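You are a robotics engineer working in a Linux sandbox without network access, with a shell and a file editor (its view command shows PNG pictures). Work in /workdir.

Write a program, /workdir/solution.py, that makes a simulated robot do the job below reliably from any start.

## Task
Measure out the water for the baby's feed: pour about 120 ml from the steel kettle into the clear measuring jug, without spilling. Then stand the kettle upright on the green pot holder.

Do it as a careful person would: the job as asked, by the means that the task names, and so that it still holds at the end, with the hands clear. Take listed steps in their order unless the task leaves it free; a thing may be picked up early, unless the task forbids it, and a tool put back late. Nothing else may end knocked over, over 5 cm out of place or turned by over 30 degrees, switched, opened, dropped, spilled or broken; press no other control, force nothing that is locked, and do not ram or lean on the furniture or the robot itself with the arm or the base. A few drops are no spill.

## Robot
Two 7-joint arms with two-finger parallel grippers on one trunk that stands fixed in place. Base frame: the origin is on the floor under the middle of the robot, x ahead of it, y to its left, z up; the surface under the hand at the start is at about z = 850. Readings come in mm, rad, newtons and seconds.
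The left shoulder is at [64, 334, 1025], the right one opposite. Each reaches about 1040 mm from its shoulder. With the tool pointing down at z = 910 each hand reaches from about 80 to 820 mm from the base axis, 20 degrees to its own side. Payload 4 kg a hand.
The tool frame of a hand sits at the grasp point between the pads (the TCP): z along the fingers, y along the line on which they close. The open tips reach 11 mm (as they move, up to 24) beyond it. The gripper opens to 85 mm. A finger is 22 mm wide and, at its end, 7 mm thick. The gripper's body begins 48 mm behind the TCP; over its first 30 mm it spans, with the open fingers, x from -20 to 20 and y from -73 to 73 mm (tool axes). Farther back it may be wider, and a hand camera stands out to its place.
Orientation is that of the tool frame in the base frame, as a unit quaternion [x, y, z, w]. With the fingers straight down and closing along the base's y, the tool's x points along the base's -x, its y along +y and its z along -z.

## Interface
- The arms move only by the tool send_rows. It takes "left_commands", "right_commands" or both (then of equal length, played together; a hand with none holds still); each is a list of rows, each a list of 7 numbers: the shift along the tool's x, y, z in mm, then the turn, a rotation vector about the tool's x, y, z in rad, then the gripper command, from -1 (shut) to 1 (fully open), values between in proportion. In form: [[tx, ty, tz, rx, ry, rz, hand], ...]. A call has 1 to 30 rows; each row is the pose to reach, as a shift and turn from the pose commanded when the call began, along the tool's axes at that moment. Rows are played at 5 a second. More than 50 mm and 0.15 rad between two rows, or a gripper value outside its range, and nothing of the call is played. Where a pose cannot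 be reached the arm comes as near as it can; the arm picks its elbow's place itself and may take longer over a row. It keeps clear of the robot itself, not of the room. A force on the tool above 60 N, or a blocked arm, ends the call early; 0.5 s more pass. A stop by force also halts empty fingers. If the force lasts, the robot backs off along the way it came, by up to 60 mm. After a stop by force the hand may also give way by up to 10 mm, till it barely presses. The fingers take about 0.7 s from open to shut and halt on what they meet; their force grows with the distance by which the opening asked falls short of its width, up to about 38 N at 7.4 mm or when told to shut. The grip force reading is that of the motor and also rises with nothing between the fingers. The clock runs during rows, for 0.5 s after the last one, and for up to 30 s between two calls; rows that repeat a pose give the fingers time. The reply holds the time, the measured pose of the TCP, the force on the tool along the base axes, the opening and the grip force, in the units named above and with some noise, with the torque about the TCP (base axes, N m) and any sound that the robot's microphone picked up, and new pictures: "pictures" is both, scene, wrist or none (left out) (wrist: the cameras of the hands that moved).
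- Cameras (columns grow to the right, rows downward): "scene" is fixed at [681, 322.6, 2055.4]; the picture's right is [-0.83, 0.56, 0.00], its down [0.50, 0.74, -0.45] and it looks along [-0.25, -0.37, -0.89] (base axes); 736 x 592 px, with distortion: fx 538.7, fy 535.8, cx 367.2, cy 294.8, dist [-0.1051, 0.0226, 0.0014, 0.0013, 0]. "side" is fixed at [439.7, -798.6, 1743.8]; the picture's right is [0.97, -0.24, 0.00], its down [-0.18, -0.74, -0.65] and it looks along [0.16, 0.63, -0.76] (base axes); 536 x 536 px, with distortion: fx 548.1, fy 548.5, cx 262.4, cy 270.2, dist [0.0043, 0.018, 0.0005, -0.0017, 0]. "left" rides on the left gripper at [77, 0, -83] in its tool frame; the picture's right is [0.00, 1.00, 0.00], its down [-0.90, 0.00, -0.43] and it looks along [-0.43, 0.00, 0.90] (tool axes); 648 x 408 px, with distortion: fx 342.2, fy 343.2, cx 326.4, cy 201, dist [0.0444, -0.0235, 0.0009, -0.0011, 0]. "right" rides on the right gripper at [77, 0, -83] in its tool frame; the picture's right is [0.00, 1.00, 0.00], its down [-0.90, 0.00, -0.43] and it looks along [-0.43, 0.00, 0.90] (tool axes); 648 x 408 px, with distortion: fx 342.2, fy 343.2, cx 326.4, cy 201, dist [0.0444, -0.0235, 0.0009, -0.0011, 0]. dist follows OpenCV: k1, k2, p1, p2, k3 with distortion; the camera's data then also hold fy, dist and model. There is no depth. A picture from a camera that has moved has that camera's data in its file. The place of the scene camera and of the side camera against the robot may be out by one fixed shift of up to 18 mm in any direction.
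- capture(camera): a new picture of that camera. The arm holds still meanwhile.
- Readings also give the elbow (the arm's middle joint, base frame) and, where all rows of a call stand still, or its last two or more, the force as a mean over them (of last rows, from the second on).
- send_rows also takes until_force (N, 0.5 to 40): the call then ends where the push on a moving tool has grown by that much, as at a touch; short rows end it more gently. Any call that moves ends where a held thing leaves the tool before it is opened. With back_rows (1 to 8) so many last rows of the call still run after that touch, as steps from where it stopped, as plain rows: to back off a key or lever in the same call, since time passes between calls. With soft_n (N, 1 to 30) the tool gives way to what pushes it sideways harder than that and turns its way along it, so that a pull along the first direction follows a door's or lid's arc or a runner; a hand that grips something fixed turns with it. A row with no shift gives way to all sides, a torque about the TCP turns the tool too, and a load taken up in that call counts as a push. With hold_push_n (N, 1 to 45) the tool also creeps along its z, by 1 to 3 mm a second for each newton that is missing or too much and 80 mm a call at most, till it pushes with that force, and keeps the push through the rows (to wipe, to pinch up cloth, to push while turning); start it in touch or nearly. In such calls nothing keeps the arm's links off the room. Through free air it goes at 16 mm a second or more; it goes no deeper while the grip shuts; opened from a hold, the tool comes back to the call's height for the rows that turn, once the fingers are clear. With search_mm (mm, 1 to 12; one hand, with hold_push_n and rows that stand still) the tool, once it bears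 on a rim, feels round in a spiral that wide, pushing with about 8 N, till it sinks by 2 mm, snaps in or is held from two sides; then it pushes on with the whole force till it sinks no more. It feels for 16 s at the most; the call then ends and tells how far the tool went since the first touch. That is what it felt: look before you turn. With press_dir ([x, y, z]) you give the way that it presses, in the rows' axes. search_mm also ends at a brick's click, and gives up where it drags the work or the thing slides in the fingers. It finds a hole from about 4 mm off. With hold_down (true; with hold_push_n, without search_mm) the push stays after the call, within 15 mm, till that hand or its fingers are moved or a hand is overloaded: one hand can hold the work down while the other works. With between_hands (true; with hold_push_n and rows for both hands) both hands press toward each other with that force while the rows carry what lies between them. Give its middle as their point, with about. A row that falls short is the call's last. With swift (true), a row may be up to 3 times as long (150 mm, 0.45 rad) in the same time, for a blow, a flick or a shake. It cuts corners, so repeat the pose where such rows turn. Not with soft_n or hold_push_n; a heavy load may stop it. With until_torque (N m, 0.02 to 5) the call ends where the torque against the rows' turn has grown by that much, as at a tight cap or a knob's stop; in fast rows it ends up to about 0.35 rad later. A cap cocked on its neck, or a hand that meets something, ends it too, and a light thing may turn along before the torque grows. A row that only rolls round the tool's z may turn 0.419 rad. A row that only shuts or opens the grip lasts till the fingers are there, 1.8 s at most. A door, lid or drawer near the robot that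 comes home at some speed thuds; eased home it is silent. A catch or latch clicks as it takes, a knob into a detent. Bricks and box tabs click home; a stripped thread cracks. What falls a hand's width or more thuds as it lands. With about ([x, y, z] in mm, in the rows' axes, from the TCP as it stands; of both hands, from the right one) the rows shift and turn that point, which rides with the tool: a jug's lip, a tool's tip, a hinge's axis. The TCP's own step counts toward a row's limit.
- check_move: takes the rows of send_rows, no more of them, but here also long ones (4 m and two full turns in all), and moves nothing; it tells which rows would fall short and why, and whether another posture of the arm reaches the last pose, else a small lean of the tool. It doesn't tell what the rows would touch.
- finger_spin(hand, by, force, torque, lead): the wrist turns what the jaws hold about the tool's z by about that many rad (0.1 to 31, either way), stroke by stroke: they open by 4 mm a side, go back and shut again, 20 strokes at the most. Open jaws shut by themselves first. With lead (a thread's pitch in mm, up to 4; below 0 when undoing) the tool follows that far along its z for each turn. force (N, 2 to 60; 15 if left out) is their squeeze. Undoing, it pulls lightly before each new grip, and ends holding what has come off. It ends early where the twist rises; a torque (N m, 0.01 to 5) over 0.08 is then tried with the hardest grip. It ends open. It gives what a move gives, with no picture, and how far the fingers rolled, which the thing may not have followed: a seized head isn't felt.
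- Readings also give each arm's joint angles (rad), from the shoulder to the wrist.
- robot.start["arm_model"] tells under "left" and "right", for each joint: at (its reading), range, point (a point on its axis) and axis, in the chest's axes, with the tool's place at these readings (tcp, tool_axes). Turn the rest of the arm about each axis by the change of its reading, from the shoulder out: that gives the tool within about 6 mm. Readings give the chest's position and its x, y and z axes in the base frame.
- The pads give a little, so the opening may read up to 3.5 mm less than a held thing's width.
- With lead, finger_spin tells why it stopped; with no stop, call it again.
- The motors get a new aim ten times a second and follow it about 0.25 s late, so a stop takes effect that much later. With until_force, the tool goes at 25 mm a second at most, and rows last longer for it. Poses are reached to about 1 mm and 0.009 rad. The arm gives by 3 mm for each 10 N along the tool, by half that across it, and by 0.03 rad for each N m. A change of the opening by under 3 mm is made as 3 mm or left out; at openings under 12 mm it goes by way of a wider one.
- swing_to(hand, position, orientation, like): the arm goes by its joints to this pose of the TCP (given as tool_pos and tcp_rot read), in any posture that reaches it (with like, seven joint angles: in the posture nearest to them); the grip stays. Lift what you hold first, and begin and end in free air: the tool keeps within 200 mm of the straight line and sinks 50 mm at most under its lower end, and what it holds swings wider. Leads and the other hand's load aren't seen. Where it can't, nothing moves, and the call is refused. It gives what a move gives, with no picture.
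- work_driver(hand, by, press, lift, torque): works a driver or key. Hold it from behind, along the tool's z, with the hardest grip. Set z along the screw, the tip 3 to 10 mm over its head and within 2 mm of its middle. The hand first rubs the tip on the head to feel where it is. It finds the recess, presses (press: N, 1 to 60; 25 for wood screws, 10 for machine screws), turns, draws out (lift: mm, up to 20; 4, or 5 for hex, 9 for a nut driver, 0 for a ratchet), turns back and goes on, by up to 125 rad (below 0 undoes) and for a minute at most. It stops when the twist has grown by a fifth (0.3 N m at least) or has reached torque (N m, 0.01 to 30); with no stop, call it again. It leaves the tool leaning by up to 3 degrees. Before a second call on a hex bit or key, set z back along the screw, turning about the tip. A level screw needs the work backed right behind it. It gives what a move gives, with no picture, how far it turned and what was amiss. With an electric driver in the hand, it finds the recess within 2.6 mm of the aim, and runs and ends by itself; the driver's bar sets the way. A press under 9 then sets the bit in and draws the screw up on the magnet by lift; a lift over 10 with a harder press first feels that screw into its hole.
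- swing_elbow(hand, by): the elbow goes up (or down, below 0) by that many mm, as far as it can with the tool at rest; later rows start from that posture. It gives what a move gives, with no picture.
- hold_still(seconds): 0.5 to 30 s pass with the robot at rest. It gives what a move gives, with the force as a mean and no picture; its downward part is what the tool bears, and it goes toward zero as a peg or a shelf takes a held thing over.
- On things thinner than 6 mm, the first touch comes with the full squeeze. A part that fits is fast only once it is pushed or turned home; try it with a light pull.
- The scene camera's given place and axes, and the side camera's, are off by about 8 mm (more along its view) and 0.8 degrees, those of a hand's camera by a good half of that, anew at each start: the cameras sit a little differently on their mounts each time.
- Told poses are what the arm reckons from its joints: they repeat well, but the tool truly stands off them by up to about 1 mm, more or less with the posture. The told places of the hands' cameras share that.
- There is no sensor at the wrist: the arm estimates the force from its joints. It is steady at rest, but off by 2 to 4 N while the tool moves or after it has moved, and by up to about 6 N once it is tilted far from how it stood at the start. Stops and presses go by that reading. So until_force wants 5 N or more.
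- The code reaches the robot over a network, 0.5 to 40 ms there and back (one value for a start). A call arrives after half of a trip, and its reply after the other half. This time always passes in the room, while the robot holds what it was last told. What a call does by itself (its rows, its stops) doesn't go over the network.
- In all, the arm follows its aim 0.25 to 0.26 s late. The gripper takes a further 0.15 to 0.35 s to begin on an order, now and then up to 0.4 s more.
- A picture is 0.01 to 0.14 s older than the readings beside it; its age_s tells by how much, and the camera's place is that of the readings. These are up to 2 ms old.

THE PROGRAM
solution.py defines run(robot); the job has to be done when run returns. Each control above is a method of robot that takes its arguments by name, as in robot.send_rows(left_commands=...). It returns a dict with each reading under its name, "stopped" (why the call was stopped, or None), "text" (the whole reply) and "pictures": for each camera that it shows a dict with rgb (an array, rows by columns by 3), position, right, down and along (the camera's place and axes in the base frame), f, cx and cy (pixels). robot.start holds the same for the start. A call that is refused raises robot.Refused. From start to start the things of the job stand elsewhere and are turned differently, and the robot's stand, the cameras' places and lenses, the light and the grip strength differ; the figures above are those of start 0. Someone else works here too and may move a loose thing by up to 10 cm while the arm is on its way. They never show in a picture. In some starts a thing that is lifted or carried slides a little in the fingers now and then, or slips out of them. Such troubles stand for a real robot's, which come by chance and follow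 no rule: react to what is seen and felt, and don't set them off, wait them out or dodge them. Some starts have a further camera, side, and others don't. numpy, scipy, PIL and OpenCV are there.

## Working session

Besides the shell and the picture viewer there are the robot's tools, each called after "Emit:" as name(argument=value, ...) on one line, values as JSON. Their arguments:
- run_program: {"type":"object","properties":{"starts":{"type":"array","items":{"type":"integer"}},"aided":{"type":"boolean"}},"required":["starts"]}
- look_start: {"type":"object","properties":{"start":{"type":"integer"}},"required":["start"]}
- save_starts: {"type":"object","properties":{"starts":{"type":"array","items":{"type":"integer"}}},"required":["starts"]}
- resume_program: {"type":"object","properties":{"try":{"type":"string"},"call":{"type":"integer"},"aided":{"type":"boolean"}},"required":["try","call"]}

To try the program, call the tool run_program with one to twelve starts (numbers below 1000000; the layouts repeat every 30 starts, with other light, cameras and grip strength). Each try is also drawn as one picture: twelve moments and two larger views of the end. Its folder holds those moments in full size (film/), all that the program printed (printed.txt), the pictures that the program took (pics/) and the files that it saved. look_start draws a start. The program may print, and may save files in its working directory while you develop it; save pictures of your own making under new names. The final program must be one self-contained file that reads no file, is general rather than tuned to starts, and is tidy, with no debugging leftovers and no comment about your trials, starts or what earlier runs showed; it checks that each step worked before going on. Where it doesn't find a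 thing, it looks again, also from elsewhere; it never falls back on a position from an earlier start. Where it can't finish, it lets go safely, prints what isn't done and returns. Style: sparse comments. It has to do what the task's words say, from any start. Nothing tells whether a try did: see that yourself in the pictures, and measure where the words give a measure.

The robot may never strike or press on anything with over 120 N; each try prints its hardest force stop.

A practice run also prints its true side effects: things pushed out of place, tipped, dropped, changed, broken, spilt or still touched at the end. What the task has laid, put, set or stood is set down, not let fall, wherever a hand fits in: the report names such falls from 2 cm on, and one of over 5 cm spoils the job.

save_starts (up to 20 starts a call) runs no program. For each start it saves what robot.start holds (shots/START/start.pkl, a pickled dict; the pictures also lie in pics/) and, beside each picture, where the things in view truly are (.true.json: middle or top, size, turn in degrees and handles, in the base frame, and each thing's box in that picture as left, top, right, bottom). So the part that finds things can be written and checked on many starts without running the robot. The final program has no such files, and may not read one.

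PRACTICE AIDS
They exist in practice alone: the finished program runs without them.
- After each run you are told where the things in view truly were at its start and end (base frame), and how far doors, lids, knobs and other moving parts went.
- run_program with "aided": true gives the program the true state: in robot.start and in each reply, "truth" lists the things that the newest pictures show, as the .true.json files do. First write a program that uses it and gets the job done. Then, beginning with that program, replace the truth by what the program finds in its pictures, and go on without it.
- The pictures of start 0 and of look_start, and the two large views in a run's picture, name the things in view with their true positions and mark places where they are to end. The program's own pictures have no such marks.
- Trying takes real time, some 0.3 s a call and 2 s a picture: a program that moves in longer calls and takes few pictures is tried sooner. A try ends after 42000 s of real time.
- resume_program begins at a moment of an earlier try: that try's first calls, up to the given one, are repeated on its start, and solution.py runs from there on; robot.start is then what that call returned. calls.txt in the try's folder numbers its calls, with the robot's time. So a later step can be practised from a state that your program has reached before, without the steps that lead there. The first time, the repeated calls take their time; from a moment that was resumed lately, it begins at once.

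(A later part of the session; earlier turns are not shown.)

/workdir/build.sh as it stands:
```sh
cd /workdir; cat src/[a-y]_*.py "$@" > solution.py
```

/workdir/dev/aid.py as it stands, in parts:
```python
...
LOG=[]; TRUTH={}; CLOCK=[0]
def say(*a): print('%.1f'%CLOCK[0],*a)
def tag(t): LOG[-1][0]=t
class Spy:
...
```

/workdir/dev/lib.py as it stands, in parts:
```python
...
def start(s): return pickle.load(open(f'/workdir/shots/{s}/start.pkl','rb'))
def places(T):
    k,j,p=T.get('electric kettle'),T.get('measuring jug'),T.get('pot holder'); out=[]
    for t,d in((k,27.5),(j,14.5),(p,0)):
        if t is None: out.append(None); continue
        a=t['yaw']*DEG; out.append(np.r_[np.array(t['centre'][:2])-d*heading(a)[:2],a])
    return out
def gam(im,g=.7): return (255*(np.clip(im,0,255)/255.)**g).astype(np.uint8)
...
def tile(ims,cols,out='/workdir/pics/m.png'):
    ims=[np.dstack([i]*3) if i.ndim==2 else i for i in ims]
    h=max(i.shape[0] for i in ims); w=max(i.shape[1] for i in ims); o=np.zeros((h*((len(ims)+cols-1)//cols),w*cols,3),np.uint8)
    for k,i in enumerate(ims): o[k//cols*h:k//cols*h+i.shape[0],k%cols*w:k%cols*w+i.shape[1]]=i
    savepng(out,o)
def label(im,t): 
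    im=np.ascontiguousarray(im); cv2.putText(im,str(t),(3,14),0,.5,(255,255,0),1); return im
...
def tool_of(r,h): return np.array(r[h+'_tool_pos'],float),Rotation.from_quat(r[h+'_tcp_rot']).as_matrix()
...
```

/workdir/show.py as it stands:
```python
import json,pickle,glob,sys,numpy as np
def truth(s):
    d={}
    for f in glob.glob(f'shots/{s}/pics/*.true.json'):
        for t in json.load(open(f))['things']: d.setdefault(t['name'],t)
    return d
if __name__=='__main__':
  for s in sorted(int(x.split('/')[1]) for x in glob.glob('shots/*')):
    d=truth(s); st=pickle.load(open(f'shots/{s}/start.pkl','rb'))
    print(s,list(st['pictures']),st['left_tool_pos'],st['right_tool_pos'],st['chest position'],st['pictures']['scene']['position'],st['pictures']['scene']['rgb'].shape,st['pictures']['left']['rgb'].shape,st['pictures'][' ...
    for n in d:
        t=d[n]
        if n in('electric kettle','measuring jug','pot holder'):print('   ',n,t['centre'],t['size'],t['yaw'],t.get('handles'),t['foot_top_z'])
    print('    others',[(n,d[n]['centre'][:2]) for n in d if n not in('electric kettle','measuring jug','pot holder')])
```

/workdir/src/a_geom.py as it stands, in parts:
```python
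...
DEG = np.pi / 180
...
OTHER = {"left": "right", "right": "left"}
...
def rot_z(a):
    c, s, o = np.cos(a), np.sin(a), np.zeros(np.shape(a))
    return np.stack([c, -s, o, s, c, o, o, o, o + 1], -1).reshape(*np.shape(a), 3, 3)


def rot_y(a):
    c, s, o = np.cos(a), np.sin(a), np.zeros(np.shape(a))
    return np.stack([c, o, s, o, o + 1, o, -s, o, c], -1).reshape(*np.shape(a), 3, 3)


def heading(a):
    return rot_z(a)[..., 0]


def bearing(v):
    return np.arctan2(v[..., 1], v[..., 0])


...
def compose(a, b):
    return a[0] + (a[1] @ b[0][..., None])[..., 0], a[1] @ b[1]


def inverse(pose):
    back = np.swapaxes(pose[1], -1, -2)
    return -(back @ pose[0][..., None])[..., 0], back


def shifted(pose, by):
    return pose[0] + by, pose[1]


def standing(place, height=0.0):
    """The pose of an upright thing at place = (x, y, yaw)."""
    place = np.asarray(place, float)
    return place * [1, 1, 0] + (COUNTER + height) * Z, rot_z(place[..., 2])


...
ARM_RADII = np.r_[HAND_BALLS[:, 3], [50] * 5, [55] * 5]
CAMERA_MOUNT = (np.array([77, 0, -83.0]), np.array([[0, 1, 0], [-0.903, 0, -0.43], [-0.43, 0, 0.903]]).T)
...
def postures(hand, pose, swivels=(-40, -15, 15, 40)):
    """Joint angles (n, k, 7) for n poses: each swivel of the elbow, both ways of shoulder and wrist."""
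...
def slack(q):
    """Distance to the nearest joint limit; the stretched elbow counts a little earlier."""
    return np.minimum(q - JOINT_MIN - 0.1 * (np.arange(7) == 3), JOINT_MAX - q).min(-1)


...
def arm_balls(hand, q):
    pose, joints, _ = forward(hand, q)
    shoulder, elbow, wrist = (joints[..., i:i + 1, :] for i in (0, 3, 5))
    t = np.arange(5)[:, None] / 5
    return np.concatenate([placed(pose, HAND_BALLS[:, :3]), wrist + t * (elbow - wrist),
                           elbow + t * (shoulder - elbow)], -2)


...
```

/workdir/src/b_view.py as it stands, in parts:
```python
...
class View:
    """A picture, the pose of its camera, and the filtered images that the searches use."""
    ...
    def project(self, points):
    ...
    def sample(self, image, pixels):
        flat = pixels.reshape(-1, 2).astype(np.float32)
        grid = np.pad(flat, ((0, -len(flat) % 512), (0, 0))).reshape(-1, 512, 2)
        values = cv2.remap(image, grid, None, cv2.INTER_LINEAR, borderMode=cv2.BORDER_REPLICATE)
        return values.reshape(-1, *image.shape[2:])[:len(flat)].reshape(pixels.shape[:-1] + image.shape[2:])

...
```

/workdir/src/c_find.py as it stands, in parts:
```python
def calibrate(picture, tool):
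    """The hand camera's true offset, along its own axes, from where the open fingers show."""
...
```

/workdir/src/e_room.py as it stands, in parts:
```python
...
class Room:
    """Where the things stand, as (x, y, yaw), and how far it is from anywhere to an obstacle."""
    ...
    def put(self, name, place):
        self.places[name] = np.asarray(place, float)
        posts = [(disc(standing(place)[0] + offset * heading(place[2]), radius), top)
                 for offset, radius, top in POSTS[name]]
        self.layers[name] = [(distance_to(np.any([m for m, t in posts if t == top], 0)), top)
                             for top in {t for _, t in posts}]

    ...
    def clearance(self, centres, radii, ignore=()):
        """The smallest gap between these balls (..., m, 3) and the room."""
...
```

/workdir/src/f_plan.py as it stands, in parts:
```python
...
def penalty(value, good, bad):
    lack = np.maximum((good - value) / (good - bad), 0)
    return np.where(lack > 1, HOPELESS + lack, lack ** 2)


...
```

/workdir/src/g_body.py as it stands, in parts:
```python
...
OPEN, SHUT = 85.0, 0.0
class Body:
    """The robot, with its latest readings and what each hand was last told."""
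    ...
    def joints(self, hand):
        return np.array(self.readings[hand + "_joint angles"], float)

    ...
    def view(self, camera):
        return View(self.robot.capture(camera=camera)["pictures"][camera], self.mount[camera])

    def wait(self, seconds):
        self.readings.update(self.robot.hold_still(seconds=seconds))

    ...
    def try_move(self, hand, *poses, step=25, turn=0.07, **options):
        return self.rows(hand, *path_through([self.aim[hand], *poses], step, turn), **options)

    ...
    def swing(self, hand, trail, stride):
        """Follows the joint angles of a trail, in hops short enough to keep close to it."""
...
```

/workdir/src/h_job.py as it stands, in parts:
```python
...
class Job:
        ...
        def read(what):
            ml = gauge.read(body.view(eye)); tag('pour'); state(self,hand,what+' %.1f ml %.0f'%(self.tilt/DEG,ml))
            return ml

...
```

```bash
cd /workdir && head -32 runs/018_start9/printed.txt | cut -c1-170; head -36 runs/018_start12/printed.txt | cut -c1-170; cat >> dev/lib.py <<'E'
def log(run,s='*'): return pickle.load(open(glob.glob(f'/workdir/runs/{run:03d}_start{s}/log.pkl')[0],'rb'))
def views(run,s='*'):
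    L=log(run,s); st=L[0][2]; m={h:calibrate(st['pictures'][h],tool_of(st,h)) for h in OTHER}; m.update(scene=np.zeros(3),side=np.zeros(3)); out=[]; last=dict(st)
    for t,n,r,T in L:
        if n=='capture':
            (c,p),=r['pictures'].items(); v=View(p,m[c]); v.tag,v.cam,v.T,v.r,v.run=t,c,T,dict(last),(run,s); v.now={x['name']:x for x in r.get('truth',[])}; out.append(v)
        else: last.update(r)
    return out
E
cat > /tmp/a.py <<'E'
exec(open('/workdir/dev/lib.py').read())
ims=[]
for s in (9,12):
    V=[v for v in views(18,s) if v.tag=='pour']
    ims+=[label(gam(v.rgb)[:330,170:480],v.r['clock']) for v in V[-8:-2]]+[label(gam(v.rgb)[:330,170:480],v.r['clock']) for v in V[-2:]]
tile(ims,4)
E
python3 /tmp/a.py
```

```text
42.8 take Hold(hand='right', side=1, pitch=np.float64(0.3839724354387525))
50.8 shut gap 26.3 41.7 Fz -0.35 (1, -161.0, [707.0, -273.0, 948.0])
54.4 lift25 gap 26.3 41.5 Fz -10.83 est -2.4 true -3.0 rot [-0.  1.  1.] slide [ 2.  1. -0.] lip [ 3. -4.  2.] 2
58.6 lifted gap 26.3 41.2 Fz -9.95 est -0.0 true -0.7 rot [0. 1. 1.] slide [ 2.  0. -1.] lip [ 3. -4.  2.] 2
58.6 pour 0.7281319554385562 285.0 0
75.9 ready gap 24.4 41.6 Fz -8.0 est -6.6 true -8.1 rot [-1.  1. -0.] slide [ 1.  8. -5.] lip [ 3. 11. -1.] 2
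80.5 tilt 10.0 ml 0 gap 24.4 42.1 Fz -8.0 est 10.1 true 8.6 rot [-2.  1. -0.] slide [ 1.  8. -5.] lip [ 3. 12.  0.] 2
83.1 tilt 20.0 ml 0 gap 24.4 41.7 Fz -8.0 est 19.6 true 18.3 rot [-1.  1. -0.] slide [ 1.  9. -5.] lip [ 2. 11.  1.] 2
86.4 tilt 30.0 ml 0 gap 24.4 41.9 Fz -8.0 est 29.9 true 28.3 rot [-1.  2. -0.] slide [ 1.  8. -5.] lip [ 2. 10.  2.] 2
87.3 tilt 32.0 ml 0 gap 24.4 41.8 Fz -8.0 est 31.6 true 30.2 rot [-2.  1.  0.] slide [ 1.  9. -5.] lip [ 2. 11.  2.] 2
88.2 tilt 33.3 ml 0 gap 24.1 41.3 Fz -8.0 est 33.0 true 32.2 rot [-1.  1.  0.] slide [ 1.  8. -5.] lip [ 3. 10. -1.] 2
89.2 tilt 35.3 ml 0 gap 24.1 41.6 Fz -8.0 est 34.8 true 34.2 rot [-2.  1.  0.] slide [ 1.  8. -5.] lip [ 3. 10. -1.] 2
90.1 tilt 37.3 ml 0 gap 24.1 41.7 Fz -8.0 est 36.9 true 35.9 rot [-2.  1.  0.] slide [ 1.  8. -4.] lip [ 3. 11.  1.] 2
91.0 tilt 39.3 ml 0 gap 24.1 42.0 Fz -8.0 est 39.0 true 37.6 rot [-2.  1.  0.] slide [ 1.  8. -5.] lip [ 2. 10.  2.] 2
92.0 tilt 39.8 ml 0 gap 23.5 41.9 Fz -8.0 est 40.1 true 39.0 rot [-1.  1.  0.] slide [ 1.  9. -5.] lip [2. 9. 1.] 2
92.9 tilt 39.9 ml 0 gap 22.7 41.6 Fz -8.0 est 39.6 true 39.0 rot [-1.  1.  1.] slide [ 1.  8. -5.] lip [ 3.  6. -1.] 2
93.8 tilt 41.2 ml 0 gap 22.4 42.1 Fz -8.0 est 40.8 true 40.0 rot [-1.  1.  1.] slide [ 1.  9. -5.] lip [ 3.  6. -1.] 2
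94.8 tilt 43.2 ml 0 gap 22.4 42.0 Fz -8.0 est 42.9 true 41.7 rot [-0.  1.  0.] slide [ 1.  8. -5.] lip [2. 8. 1.] 2
95.7 tilt 45.2 ml 0 gap 22.4 42.1 Fz -8.0 est 44.9 true 43.4 rot [-1.  2. -0.] slide [ 1.  8. -5.] lip [2. 9. 2.] 2
96.8 tilt 45.2 ml 0 gap 21.6 41.6 Fz -8.0 est 45.4 true 44.8 rot [-0.  1.  0.] slide [ 1.  8. -6.] lip [ 4.  7. -1.] 2
97.7 tilt 45.0 ml 0 gap 21.3 41.5 Fz -8.0 est 45.0 true 45.4 rot [ 0. -0.  1.] slide [ 1.  8. -6.] lip [ 5.  4. -5.] 2
98.7 tilt 47.0 ml 0 gap 21.3 41.8 Fz -8.0 est 46.6 true 46.7 rot [-0. -0.  1.] slide [ 0.  8. -6.] lip [ 4.  5. -4.] 2
99.8 tilt 49.0 ml 0 gap 21.3 41.6 Fz -8.0 est 48.6 true 49.0 rot [ 0. -0.  1.] slide [ 1.  8. -6.] lip [ 6.  4. -4.] 2
100.7 tilt 51.0 ml 0 gap 21.3 41.6 Fz -8.0 est 50.8 true 51.1 rot [ 0. -0.  1.] slide [ 1.  8. -5.] lip [ 5.  4. -4.] 2
101.6 tilt 53.0 ml 0 gap 21.3 41.3 Fz -8.0 est 52.8 true 53.0 rot [ 0. -0.  1.] slide [ 1.  8. -5.] lip [ 5.  4. -3.] 2
102.6 tilt 55.0 ml 0 gap 21.3 41.9 Fz -8.0 est 54.9 true 54.8 rot [0. 0. 1.] slide [ 1.  9. -6.] lip [ 5.  4. -2.] 2
103.6 tilt 57.0 ml 0 gap 21.3 41.9 Fz -8.0 est 56.8 true 56.8 rot [0. 0. 1.] slide [ 1.  8. -6.] lip [ 5.  5. -2.] 2
104.5 tilt 59.0 ml 0 gap 21.3 41.9 Fz -8.0 est 58.7 true 58.8 rot [ 0. -0.  1.] slide [ 1.  9. -6.] lip [ 5.  5. -2.] 2
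105.7 tilt 61.0 ml 0 gap 21.3 41.6 Fz -8.0 est 61.0 true 60.9 rot [0. 0. 1.] slide [ 1.  8. -6.] lip [ 5.  5. -2.] 2
106.6 tilt 63.0 ml 0 gap 21.3 41.7 Fz -8.0 est 62.6 true 62.3 rot [0. 0. 1.] slide [ 1.  8. -6.] lip [ 5.  5. -1.] 2
107.5 tilt 65.0 ml 0 gap 21.3 41.3 Fz -8.0 est 64.6 true 64.2 rot [1. 0. 1.] slide [ 1.  9. -6.] lip [ 4.  4. -1.] 2
108.5 tilt 67.0 ml 0 gap 21.3 41.3 Fz -8.0 est 66.6 true 66.4 rot [0. 0. 1.] slide [ 1.  8. -5.] lip [ 4.  6. -1.] 2
36.8 tow right 45.0 [ 795.   -336.05   -0.33] [ 730.52 -308.79   -1.03]
43.6 shut gap 41.6 32.9 Fz -1.36 (0, -19.0, [821.0, -345.0, 946.0])
46.6 MOVED electric kettle [821.0, -345.0, 946.0] -19.0 [745.0, -338.0, 946.0] -58.0 send_rows
46.6 towed gap 41.6 33.0 Fz -1.36 (0, -58.0, [745.0, -338.0, 946.0])
52.4 [ 729.43 -313.68   -1.01]
63.3 take Hold(hand='right', side=1, pitch=np.float64(0.20943951023931956))
71.4 shut gap 26.8 35.8 Fz -4.42 (1, -58.0, [745.0, -338.0, 947.0])
75.0 lift25 gap 26.8 35.8 Fz -14.54 est -1.5 true -2.2 rot [0. 1. 0.] slide [ 2. -0. -1.] lip [ 3. -1.  2.] 2
80.2 lifted gap 26.8 35.7 Fz -14.82 est 0.1 true -0.5 rot [0. 1. 0.] slide [ 2. -0. -0.] lip [ 3. -1.  2.] 2
80.2 pour 0.1847040607289963 330.0 0
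90.3 MOVED measuring jug [404.0, -248.0, 922.0] -120.0 [412.0, -294.0, 922.0] -119.0 swing_to
92.3 MOVED measuring jug [412.0, -298.0, 922.0] -119.0 [419.0, -335.0, 922.0] -120.0 swing_to
94.8 ready gap 27.3 35.6 Fz -13.24 est -0.2 true -1.8 rot [-0.  2.  1.] slide [ 2. -0. -0.] lip [ 4. -2.  5.] 2
100.0 tilt 10.0 ml 0 gap 27.3 35.9 Fz -13.24 est 10.0 true 8.4 rot [-0.  2.  0.] slide [ 2. -1. -1.] lip [ 3. -1.  6.] 2
102.5 tilt 20.0 ml 0 gap 27.3 35.9 Fz -13.24 est 19.9 true 18.3 rot [-0.  2. -0.] slide [ 1. -0. -0.] lip [1. 0. 6.] 2
105.8 tilt 30.0 ml 0 gap 27.3 36.1 Fz -13.24 est 29.7 true 28.3 rot [ 0.  1. -0.] slide [ 2. -0.  0.] lip [1. 0. 6.] 2
106.8 tilt 32.0 ml 0 gap 27.3 35.5 Fz -13.24 est 31.8 true 30.0 rot [-0.  2.  0.] slide [ 2. -0. -0.] lip [ 0. -0.  7.] 2
107.7 tilt 34.0 ml 0 gap 27.3 35.4 Fz -13.24 est 33.7 true 32.2 rot [0. 1. 0.] slide [ 2. -0. -0.] lip [ 0. -0.  6.] 2
108.7 tilt 34.8 ml 0 gap 26.8 35.3 Fz -13.24 est 34.5 true 34.0 rot [0. 1. 0.] slide [ 2. -0. -0.] lip [ 1. -1.  3.] 2
109.6 tilt 36.8 ml 0 gap 26.8 35.9 Fz -13.24 est 36.7 true 35.9 rot [-0.  1.  0.] slide [ 2.  0. -0.] lip [ 1. -1.  4.] 2
110.6 tilt 38.1 ml 0 gap 26.5 35.6 Fz -13.24 est 37.9 true 36.8 rot [0. 1. 0.] slide [ 2.  0. -1.] lip [ 1. -1.  5.] 2
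111.5 tilt 38.9 ml 0 gap 26.0 35.4 Fz -13.24 est 38.7 true 38.0 rot [0. 1. 0.] slide [ 2. -0. -1.] lip [ 1. -2.  3.] 2
112.5 tilt 38.9 ml 0 gap 25.2 35.7 Fz -13.24 est 38.8 true 38.0 rot [-0.  1.  1.] slide [ 1. -0. -2.] lip [ 1. -2.  2.] 2
113.4 tilt 39.7 ml 0 gap 24.7 35.6 Fz -13.24 est 39.6 true 39.8 rot [ 0. -0.  0.] slide [ 1. -0. -1.] lip [ 2. -1. -1.] 2
114.3 tilt 41.0 ml 0 gap 24.4 36.1 Fz -13.24 est 40.9 true 40.2 rot [1. 1. 1.] slide [ 2.  0. -2.] lip [ 1. -3.  2.] 2
115.3 tilt 43.0 ml 0 gap 24.4 35.7 Fz -13.24 est 43.1 true 42.3 rot [0. 1. 0.] slide [ 1. -0. -1.] lip [ 1. -2.  3.] 2
116.3 tilt 43.8 ml 0 gap 23.9 35.7 Fz -13.24 est 43.4 true 43.6 rot [ 1. -0.  1.] slide [ 2.  0. -2.] lip [ 3. -3. -1.] 2
118.0 tilt 45.8 ml 0 gap 23.9 35.6 Fz -13.24 est 45.6 true 45.2 rot [0. 0. 0.] slide [ 1. -0. -2.] lip [ 2. -2.  1.] 2
119.7 tilt 44.2 ml 0 gap 22.4 35.6 Fz -13.24 est 44.0 true 43.4 rot [0. 1. 2.] slide [ 2. -0. -3.] lip [ 2. -6.  2.] 2
120.7 tilt 46.2 ml 0 gap 22.4 36.2 Fz -13.24 est 46.3 true 45.5 rot [1. 1. 1.] slide [ 1.  0. -3.] lip [ 2. -6.  2.] 2
121.7 tilt 48.2 ml 0 gap 22.4 36.3 Fz -13.24 est 48.1 true 46.9 rot [1. 1. 1.] slide [ 1. -0. -3.] lip [ 1. -5.  3.] 2
122.6 tilt 45.2 ml 0 gap 20.8 35.6 Fz -13.24 est 45.3 true 46.3 rot [ 2. -1.  1.] slide [ 1.  0. -3.] lip [ 5. -6. -4.] 2
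123.7 tilt 48.0 ml 0 gap 21.3 36.0 Fz -13.24 est 48.2 true 48.2 rot [ 2. -0.  1.] slide [ 1. -0. -4.] lip [ 4. -4. -1.] 2
124.6 tilt 50.0 ml 0 gap 21.3 35.8 Fz -13.24 est 49.8 true 49.9 rot [ 2. -0.  1.] slide [ 1.  0. -3.] lip [ 3. -5. -2.] 2
125.5 tilt 52.0 ml 0 gap 21.3 35.6 Fz -13.24 est 51.6 true 51.8 rot [ 2. -0.  1.] slide [ 1.  0. -3.] lip [ 4. -4. -1.] 2
126.5 tilt 54.0 ml 0 gap 21.3 36.1 Fz -13.24 est 53.7 true 53.9 rot [ 2. -0.  1.] slide [ 1.  0. -3.] lip [ 4. -4. -1.] 2
```

View /workdir/pics/m.png

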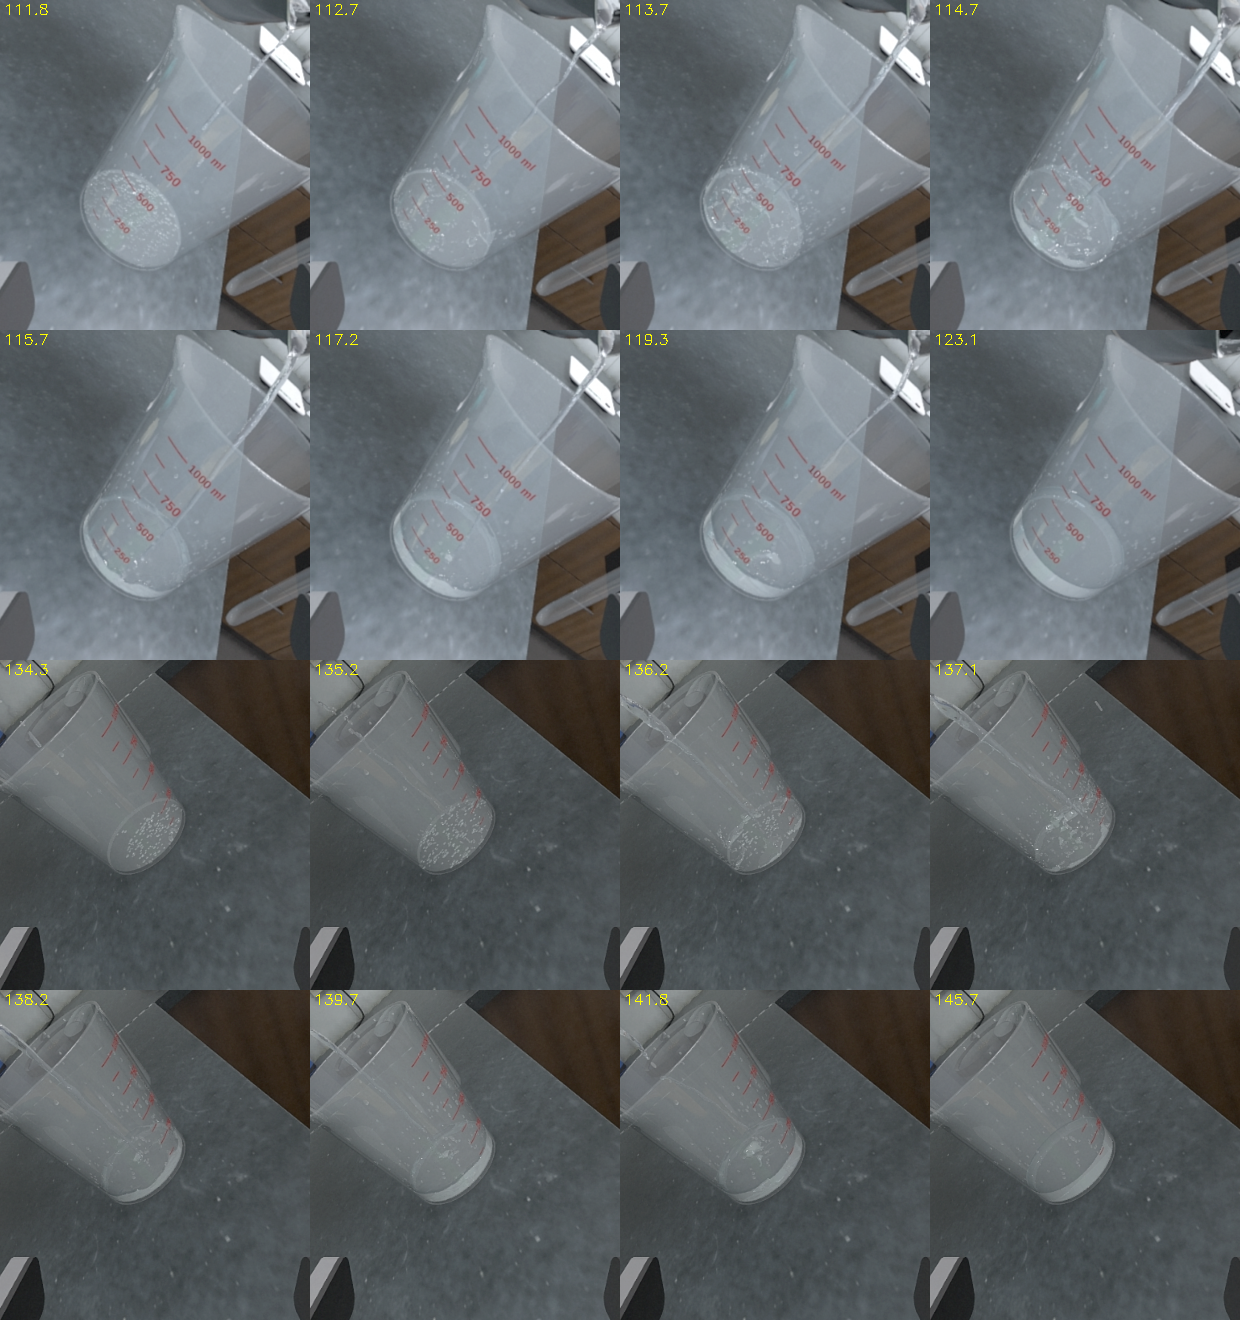

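```bash
cd /workdir && cat > /tmp/a.py <<'E'
exec(open('/workdir/dev/lib.py').read())
def unwrapj(v,jug,s=.12,rng=(-75,75),zs=(-4,42)):
    foot=standing(jug)[0]; a0=bearing(v.eye-foot); a=a0+np.arange(*rng,.25)*DEG; z=np.arange(zs[1],zs[0],-s)
    P=foot+(48+.07*(z[:,None,None]-3))*heading(a)+z[:,None,None]*Z
    uv=v.project(P).astype(np.float32); im=cv2.remap(v.rgb,uv[...,0],uv[...,1],cv2.INTER_CUBIC).astype(float)
    lo,hi=np.percentile(im,(1,99.5)); im=np.clip((im-lo)/(hi-lo)*255,0,255).astype(np.uint8)
    for h in (0,3,19.5,35): r=int((zs[1]-h)/s); im[r,::12]=(255,255,0); cv2.putText(im,str(h),(2,r-2),0,.4,(255,255,0))
    return im
ims=[]
for s in (9,12):
    V=views(18,s); e=[v for v in V if v.tag=='empty'][0]; p=[v for v in V if v.tag=='poured'][0]; jug=places(p.T)[1]
    ims+=[unwrapj(e,jug),unwrapj(p,jug)]
    foot=standing(jug,3)[0]; g=np.stack(np.meshgrid(np.arange(-40,41.),np.arange(-40,41.),[0.]),-1).reshape(-1,3); g=g[np.linalg.norm(g,axis=1)<40]; px=e.project(foot+g)
    hp=lambda v:v.sample(cv2.GaussianBlur(v.light,(0,0),.7)-cv2.GaussianBlur(v.light,(0,0),3),px)
    print(s,[(v.r['clock'],round(float(np.percentile(abs(hp(v)-hp(e)),97)),3)) for v in V if v.tag=='pour'])
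tile(ims,2)
E
python3 /tmp/a.py
```

```text
9 [(80.5, 0.009), (83.1, 0.009), (86.4, 0.009), (87.3, 0.009), (88.2, 0.009), (89.2, 0.01), (90.1, 0.009), (91.0, 0.009), (92.0, 0.009), (92.9, 0.009), (93.8, 0.009), (94.8, 0.009), (95.7, 0.008), (96.8, 0.009), (97.7, 0.009), (98.7, 0.009), (99.8, 0.009), (100.7, 0.009), (101.6, 0.01), (102.6, 0.01), (103.6, 0.009), (104.5, 0.01), (105.7, 0.009), (106.6, 0.009), (107.5, 0.009), (108.5, 0.009), (109.5, 0.01), (110.7, 0.023), (111.8, 0.059), (112.7, 0.051), (113.7, 0.076), (114.7, 0.089), (115.7, 0.07), (117.2, 0.076), (119.3, 0.086), (123.1, 0.073)]
12 [(100.0, 0.013), (102.5, 0.013), (105.8, 0.013), (106.8, 0.012), (107.7, 0.013), (108.7, 0.013), (109.6, 0.013), (110.6, 0.012), (111.5, 0.012), (112.5, 0.012), (113.4, 0.012), (114.3, 0.012), (115.3, 0.013), (116.3, 0.012), (118.0, 0.013), (119.7, 0.012), (120.7, 0.013), (121.7, 0.013), (122.6, 0.014), (123.7, 0.014), (124.6, 0.014), (125.5, 0.013), (126.5, 0.013), (127.6, 0.013), (128.6, 0.012), (129.5, 0.013), (130.4, 0.013), (131.4, 0.013), (132.4, 0.013), (133.3, 0.043), (134.3, 0.108), (135.2, 0.115), (136.2, 0.101), (137.1, 0.104), (138.2, 0.081), (139.7, 0.098), (141.8, 0.095), (145.7, 0.072)]
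```

View /workdir/pics/m.png

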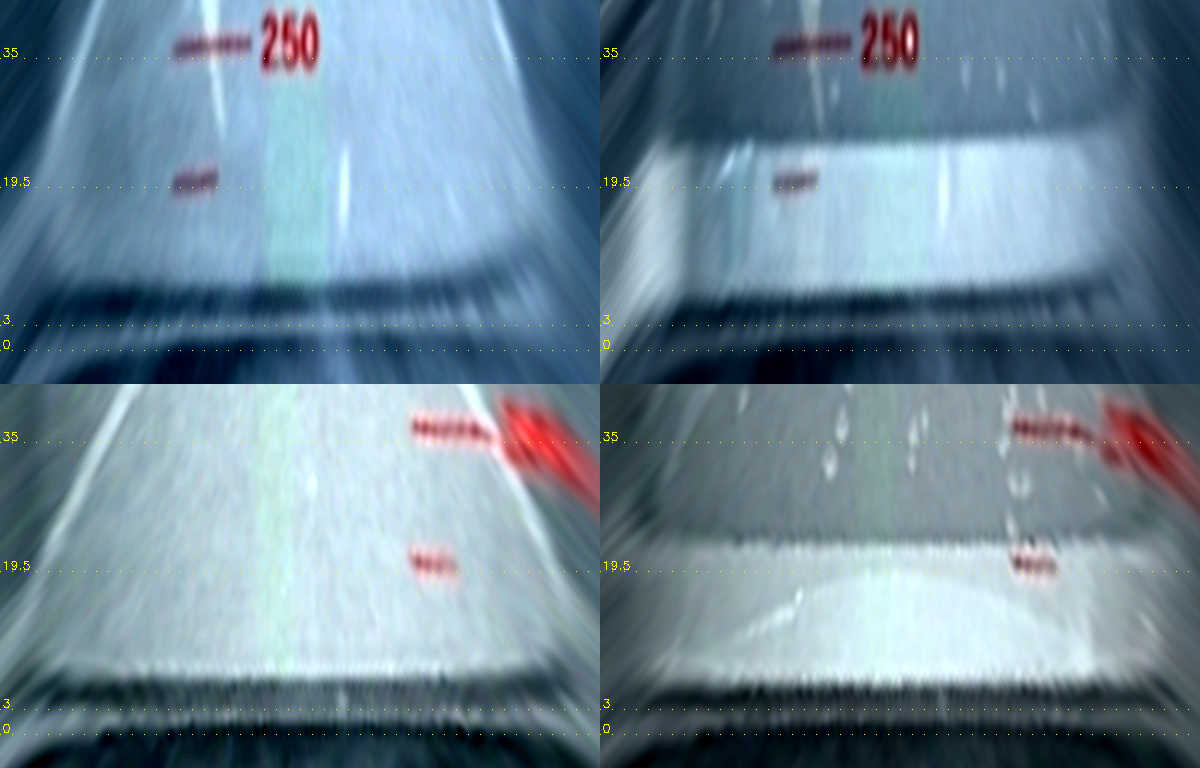

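```bash
cd /workdir && tail -3 runs/018_start9/calls.txt && cat > dev/x3.py <<'E'

def run(robot):
    b=Body.__new__(Body); b.robot=Spy(robot); b.readings=dict(robot.start); h='left'
    b.readings.update(b.robot.hold_still(seconds=.5))
    b.aim={h:b.tool(h)}; b.opening={h:OPEN}; b.mount={h:np.zeros(3)}
    jug=np.array([592.54,20.8,2.78]); target=standing(jug,20)[0]
    room=Room(); room.put('jug',jug); room.put('holder',(633,342,0))
    for el,az,d in ((40,75,220),(20,75,200),(7,75,190),(7,120,170),(0,165,170),(-4,165,170)):
        best=None
        for roll in np.arange(120,241,15)*DEG:
            axes=rot_z(az*DEG)@rot_y(-np.pi/2-el*DEG)@rot_z(roll+np.pi/2)
            tool=compose((target-d*axes[:,2],axes),inverse(CAMERA_MOUNT))
            for q in postures(h,(tool[0][None],tool[1][None]))[0]:
                gap=room.clearance(arm_balls(h,q),ARM_RADII,('counter',) if az>150 else ())
                c=penalty(slack(q),.4,.05)+penalty(gap,30,0)+.2*np.abs(q-b.joints(h)).sum()
                if best is None or c<best[0]: best=c,q,gap,roll,tool
        say(el,az,best[0],best[2],best[3]/DEG)
        if best[0]>50: continue
        if np.abs(best[1]-b.joints(h)).max()>1.0:
            b.try_move(h,shifted(b.aim[h],150*Z))
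            up=shifted(best[4],150*Z); Q=postures(h,(up[0][None],up[1][None]))[0]; q=Q[np.abs(Q-best[1]).sum(1).argmin()]
            say(b.swing(h,np.linspace(b.joints(h),q,9),.9))
        say(b.try_move(h,best[4])); b.wait(1); b.view(h); tag('j%d_%d'%(el,az))
    pickle.dump(LOG,open('log.pkl','wb'))
E
cat dev/aid.py dev/x3.py > /tmp/x.py; sh build.sh /tmp/x.py
```

```text
124 133.8 s capture
125 137.0 s swing_to
126 139.8 s swing_to
```

Emit:
resume_program(try="018_start9", call=122, aided=true)

```text
start 9: the program ran to its end; ended at 172 s after 23 calls; force stops 0; side effects: kettle is still touched; jug is still touched; picture: runs/019_start9/film.png
truly, at the start (base frame, mm): electric kettle middle [709.0, -273.0, 946.0], turned -162.0 degrees; measuring jug middle [579.0, 26.0, 922.0], turned 159.0 degrees; pot holder middle [633.0, 342.0, 856.0], turned -99.0 degrees; kitchen scale tare button middle [345.0, -784.0, 869.0], slid to -0.0 (shut 0.0, open 2.0); kettle switch middle [634.0, -298.0, 1038.0], turned to 0.0 degrees (shut 0.0, open 12.0)
truly, at the end (base frame, mm): electric kettle middle [639.0, -128.0, 1121.0], turned -74.0 degrees; measuring jug middle [583.0, 28.0, 923.0], turned 156.0 degrees; pot holder middle [633.0, 342.0, 856.0], turned -99.0 degrees; kettle switch middle [661.0, -205.0, 1212.0], turned to 0.0 degrees (shut 0.0, open 12.0); kettle lid middle [632.0, -102.0, 1209.0], turned to -0.0 degrees (shut 0.0, open 80.0); jar lid middle [782.0, 61.0, 857.0], turned -90.0 degrees; baby bottle middle [800.0, -27.0, 896.0], turned -115.0 degrees; milk powder jar middle [815.0, 152.0, 897.0], turned -90.0 degrees; measuring scoop middle [836.0, 149.0, 891.0], turned 179.0 degrees; baby bottle hood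 middle [871.0, -72.0, 884.0], turned -70.0 degrees; teal teat ring middle [871.0, -72.0, 877.0], turned -70.0 degrees
truly, parts that move: kitchen scale tare button slides from 0 (shut) to 2 (open) mm: -0 at the start, -0 to -0 on the way, -0 at the end; kettle switch turns from 0 (shut) to 12 (open) degrees: 0 at the start, 0 to 0 on the way, 0 at the end; kettle lid turns from 0 (shut) to 80 (open) degrees: -0 at the start, -0 to -0 on the way, -0 at the end
134.8 40 75 52.20628700613029 -16.0 239.99999999999997
134.8 20 75 1.566711609504127 4.984498977661133 180.0
147.5 None
149.5 None
151.0 7 75 0.8156998425027502 4.984498977661133 180.0
152.3 None
153.8 7 120 51.98624814494566 -11.0 165.0
153.8 0 165 3.3275758591978377 1.9845008850097656 239.99999999999997
165.5 None
167.6 stopped in row 6 (left hand): the arm was blocked (hand on something outside); the commanded pose is now the measured one
169.1 -4 165 1.192319524914199 4.0 239.99999999999997
170.5 stopped in row 3 (left hand): the arm was blocked (hand on something outside); the commanded pose is now the measured one
```

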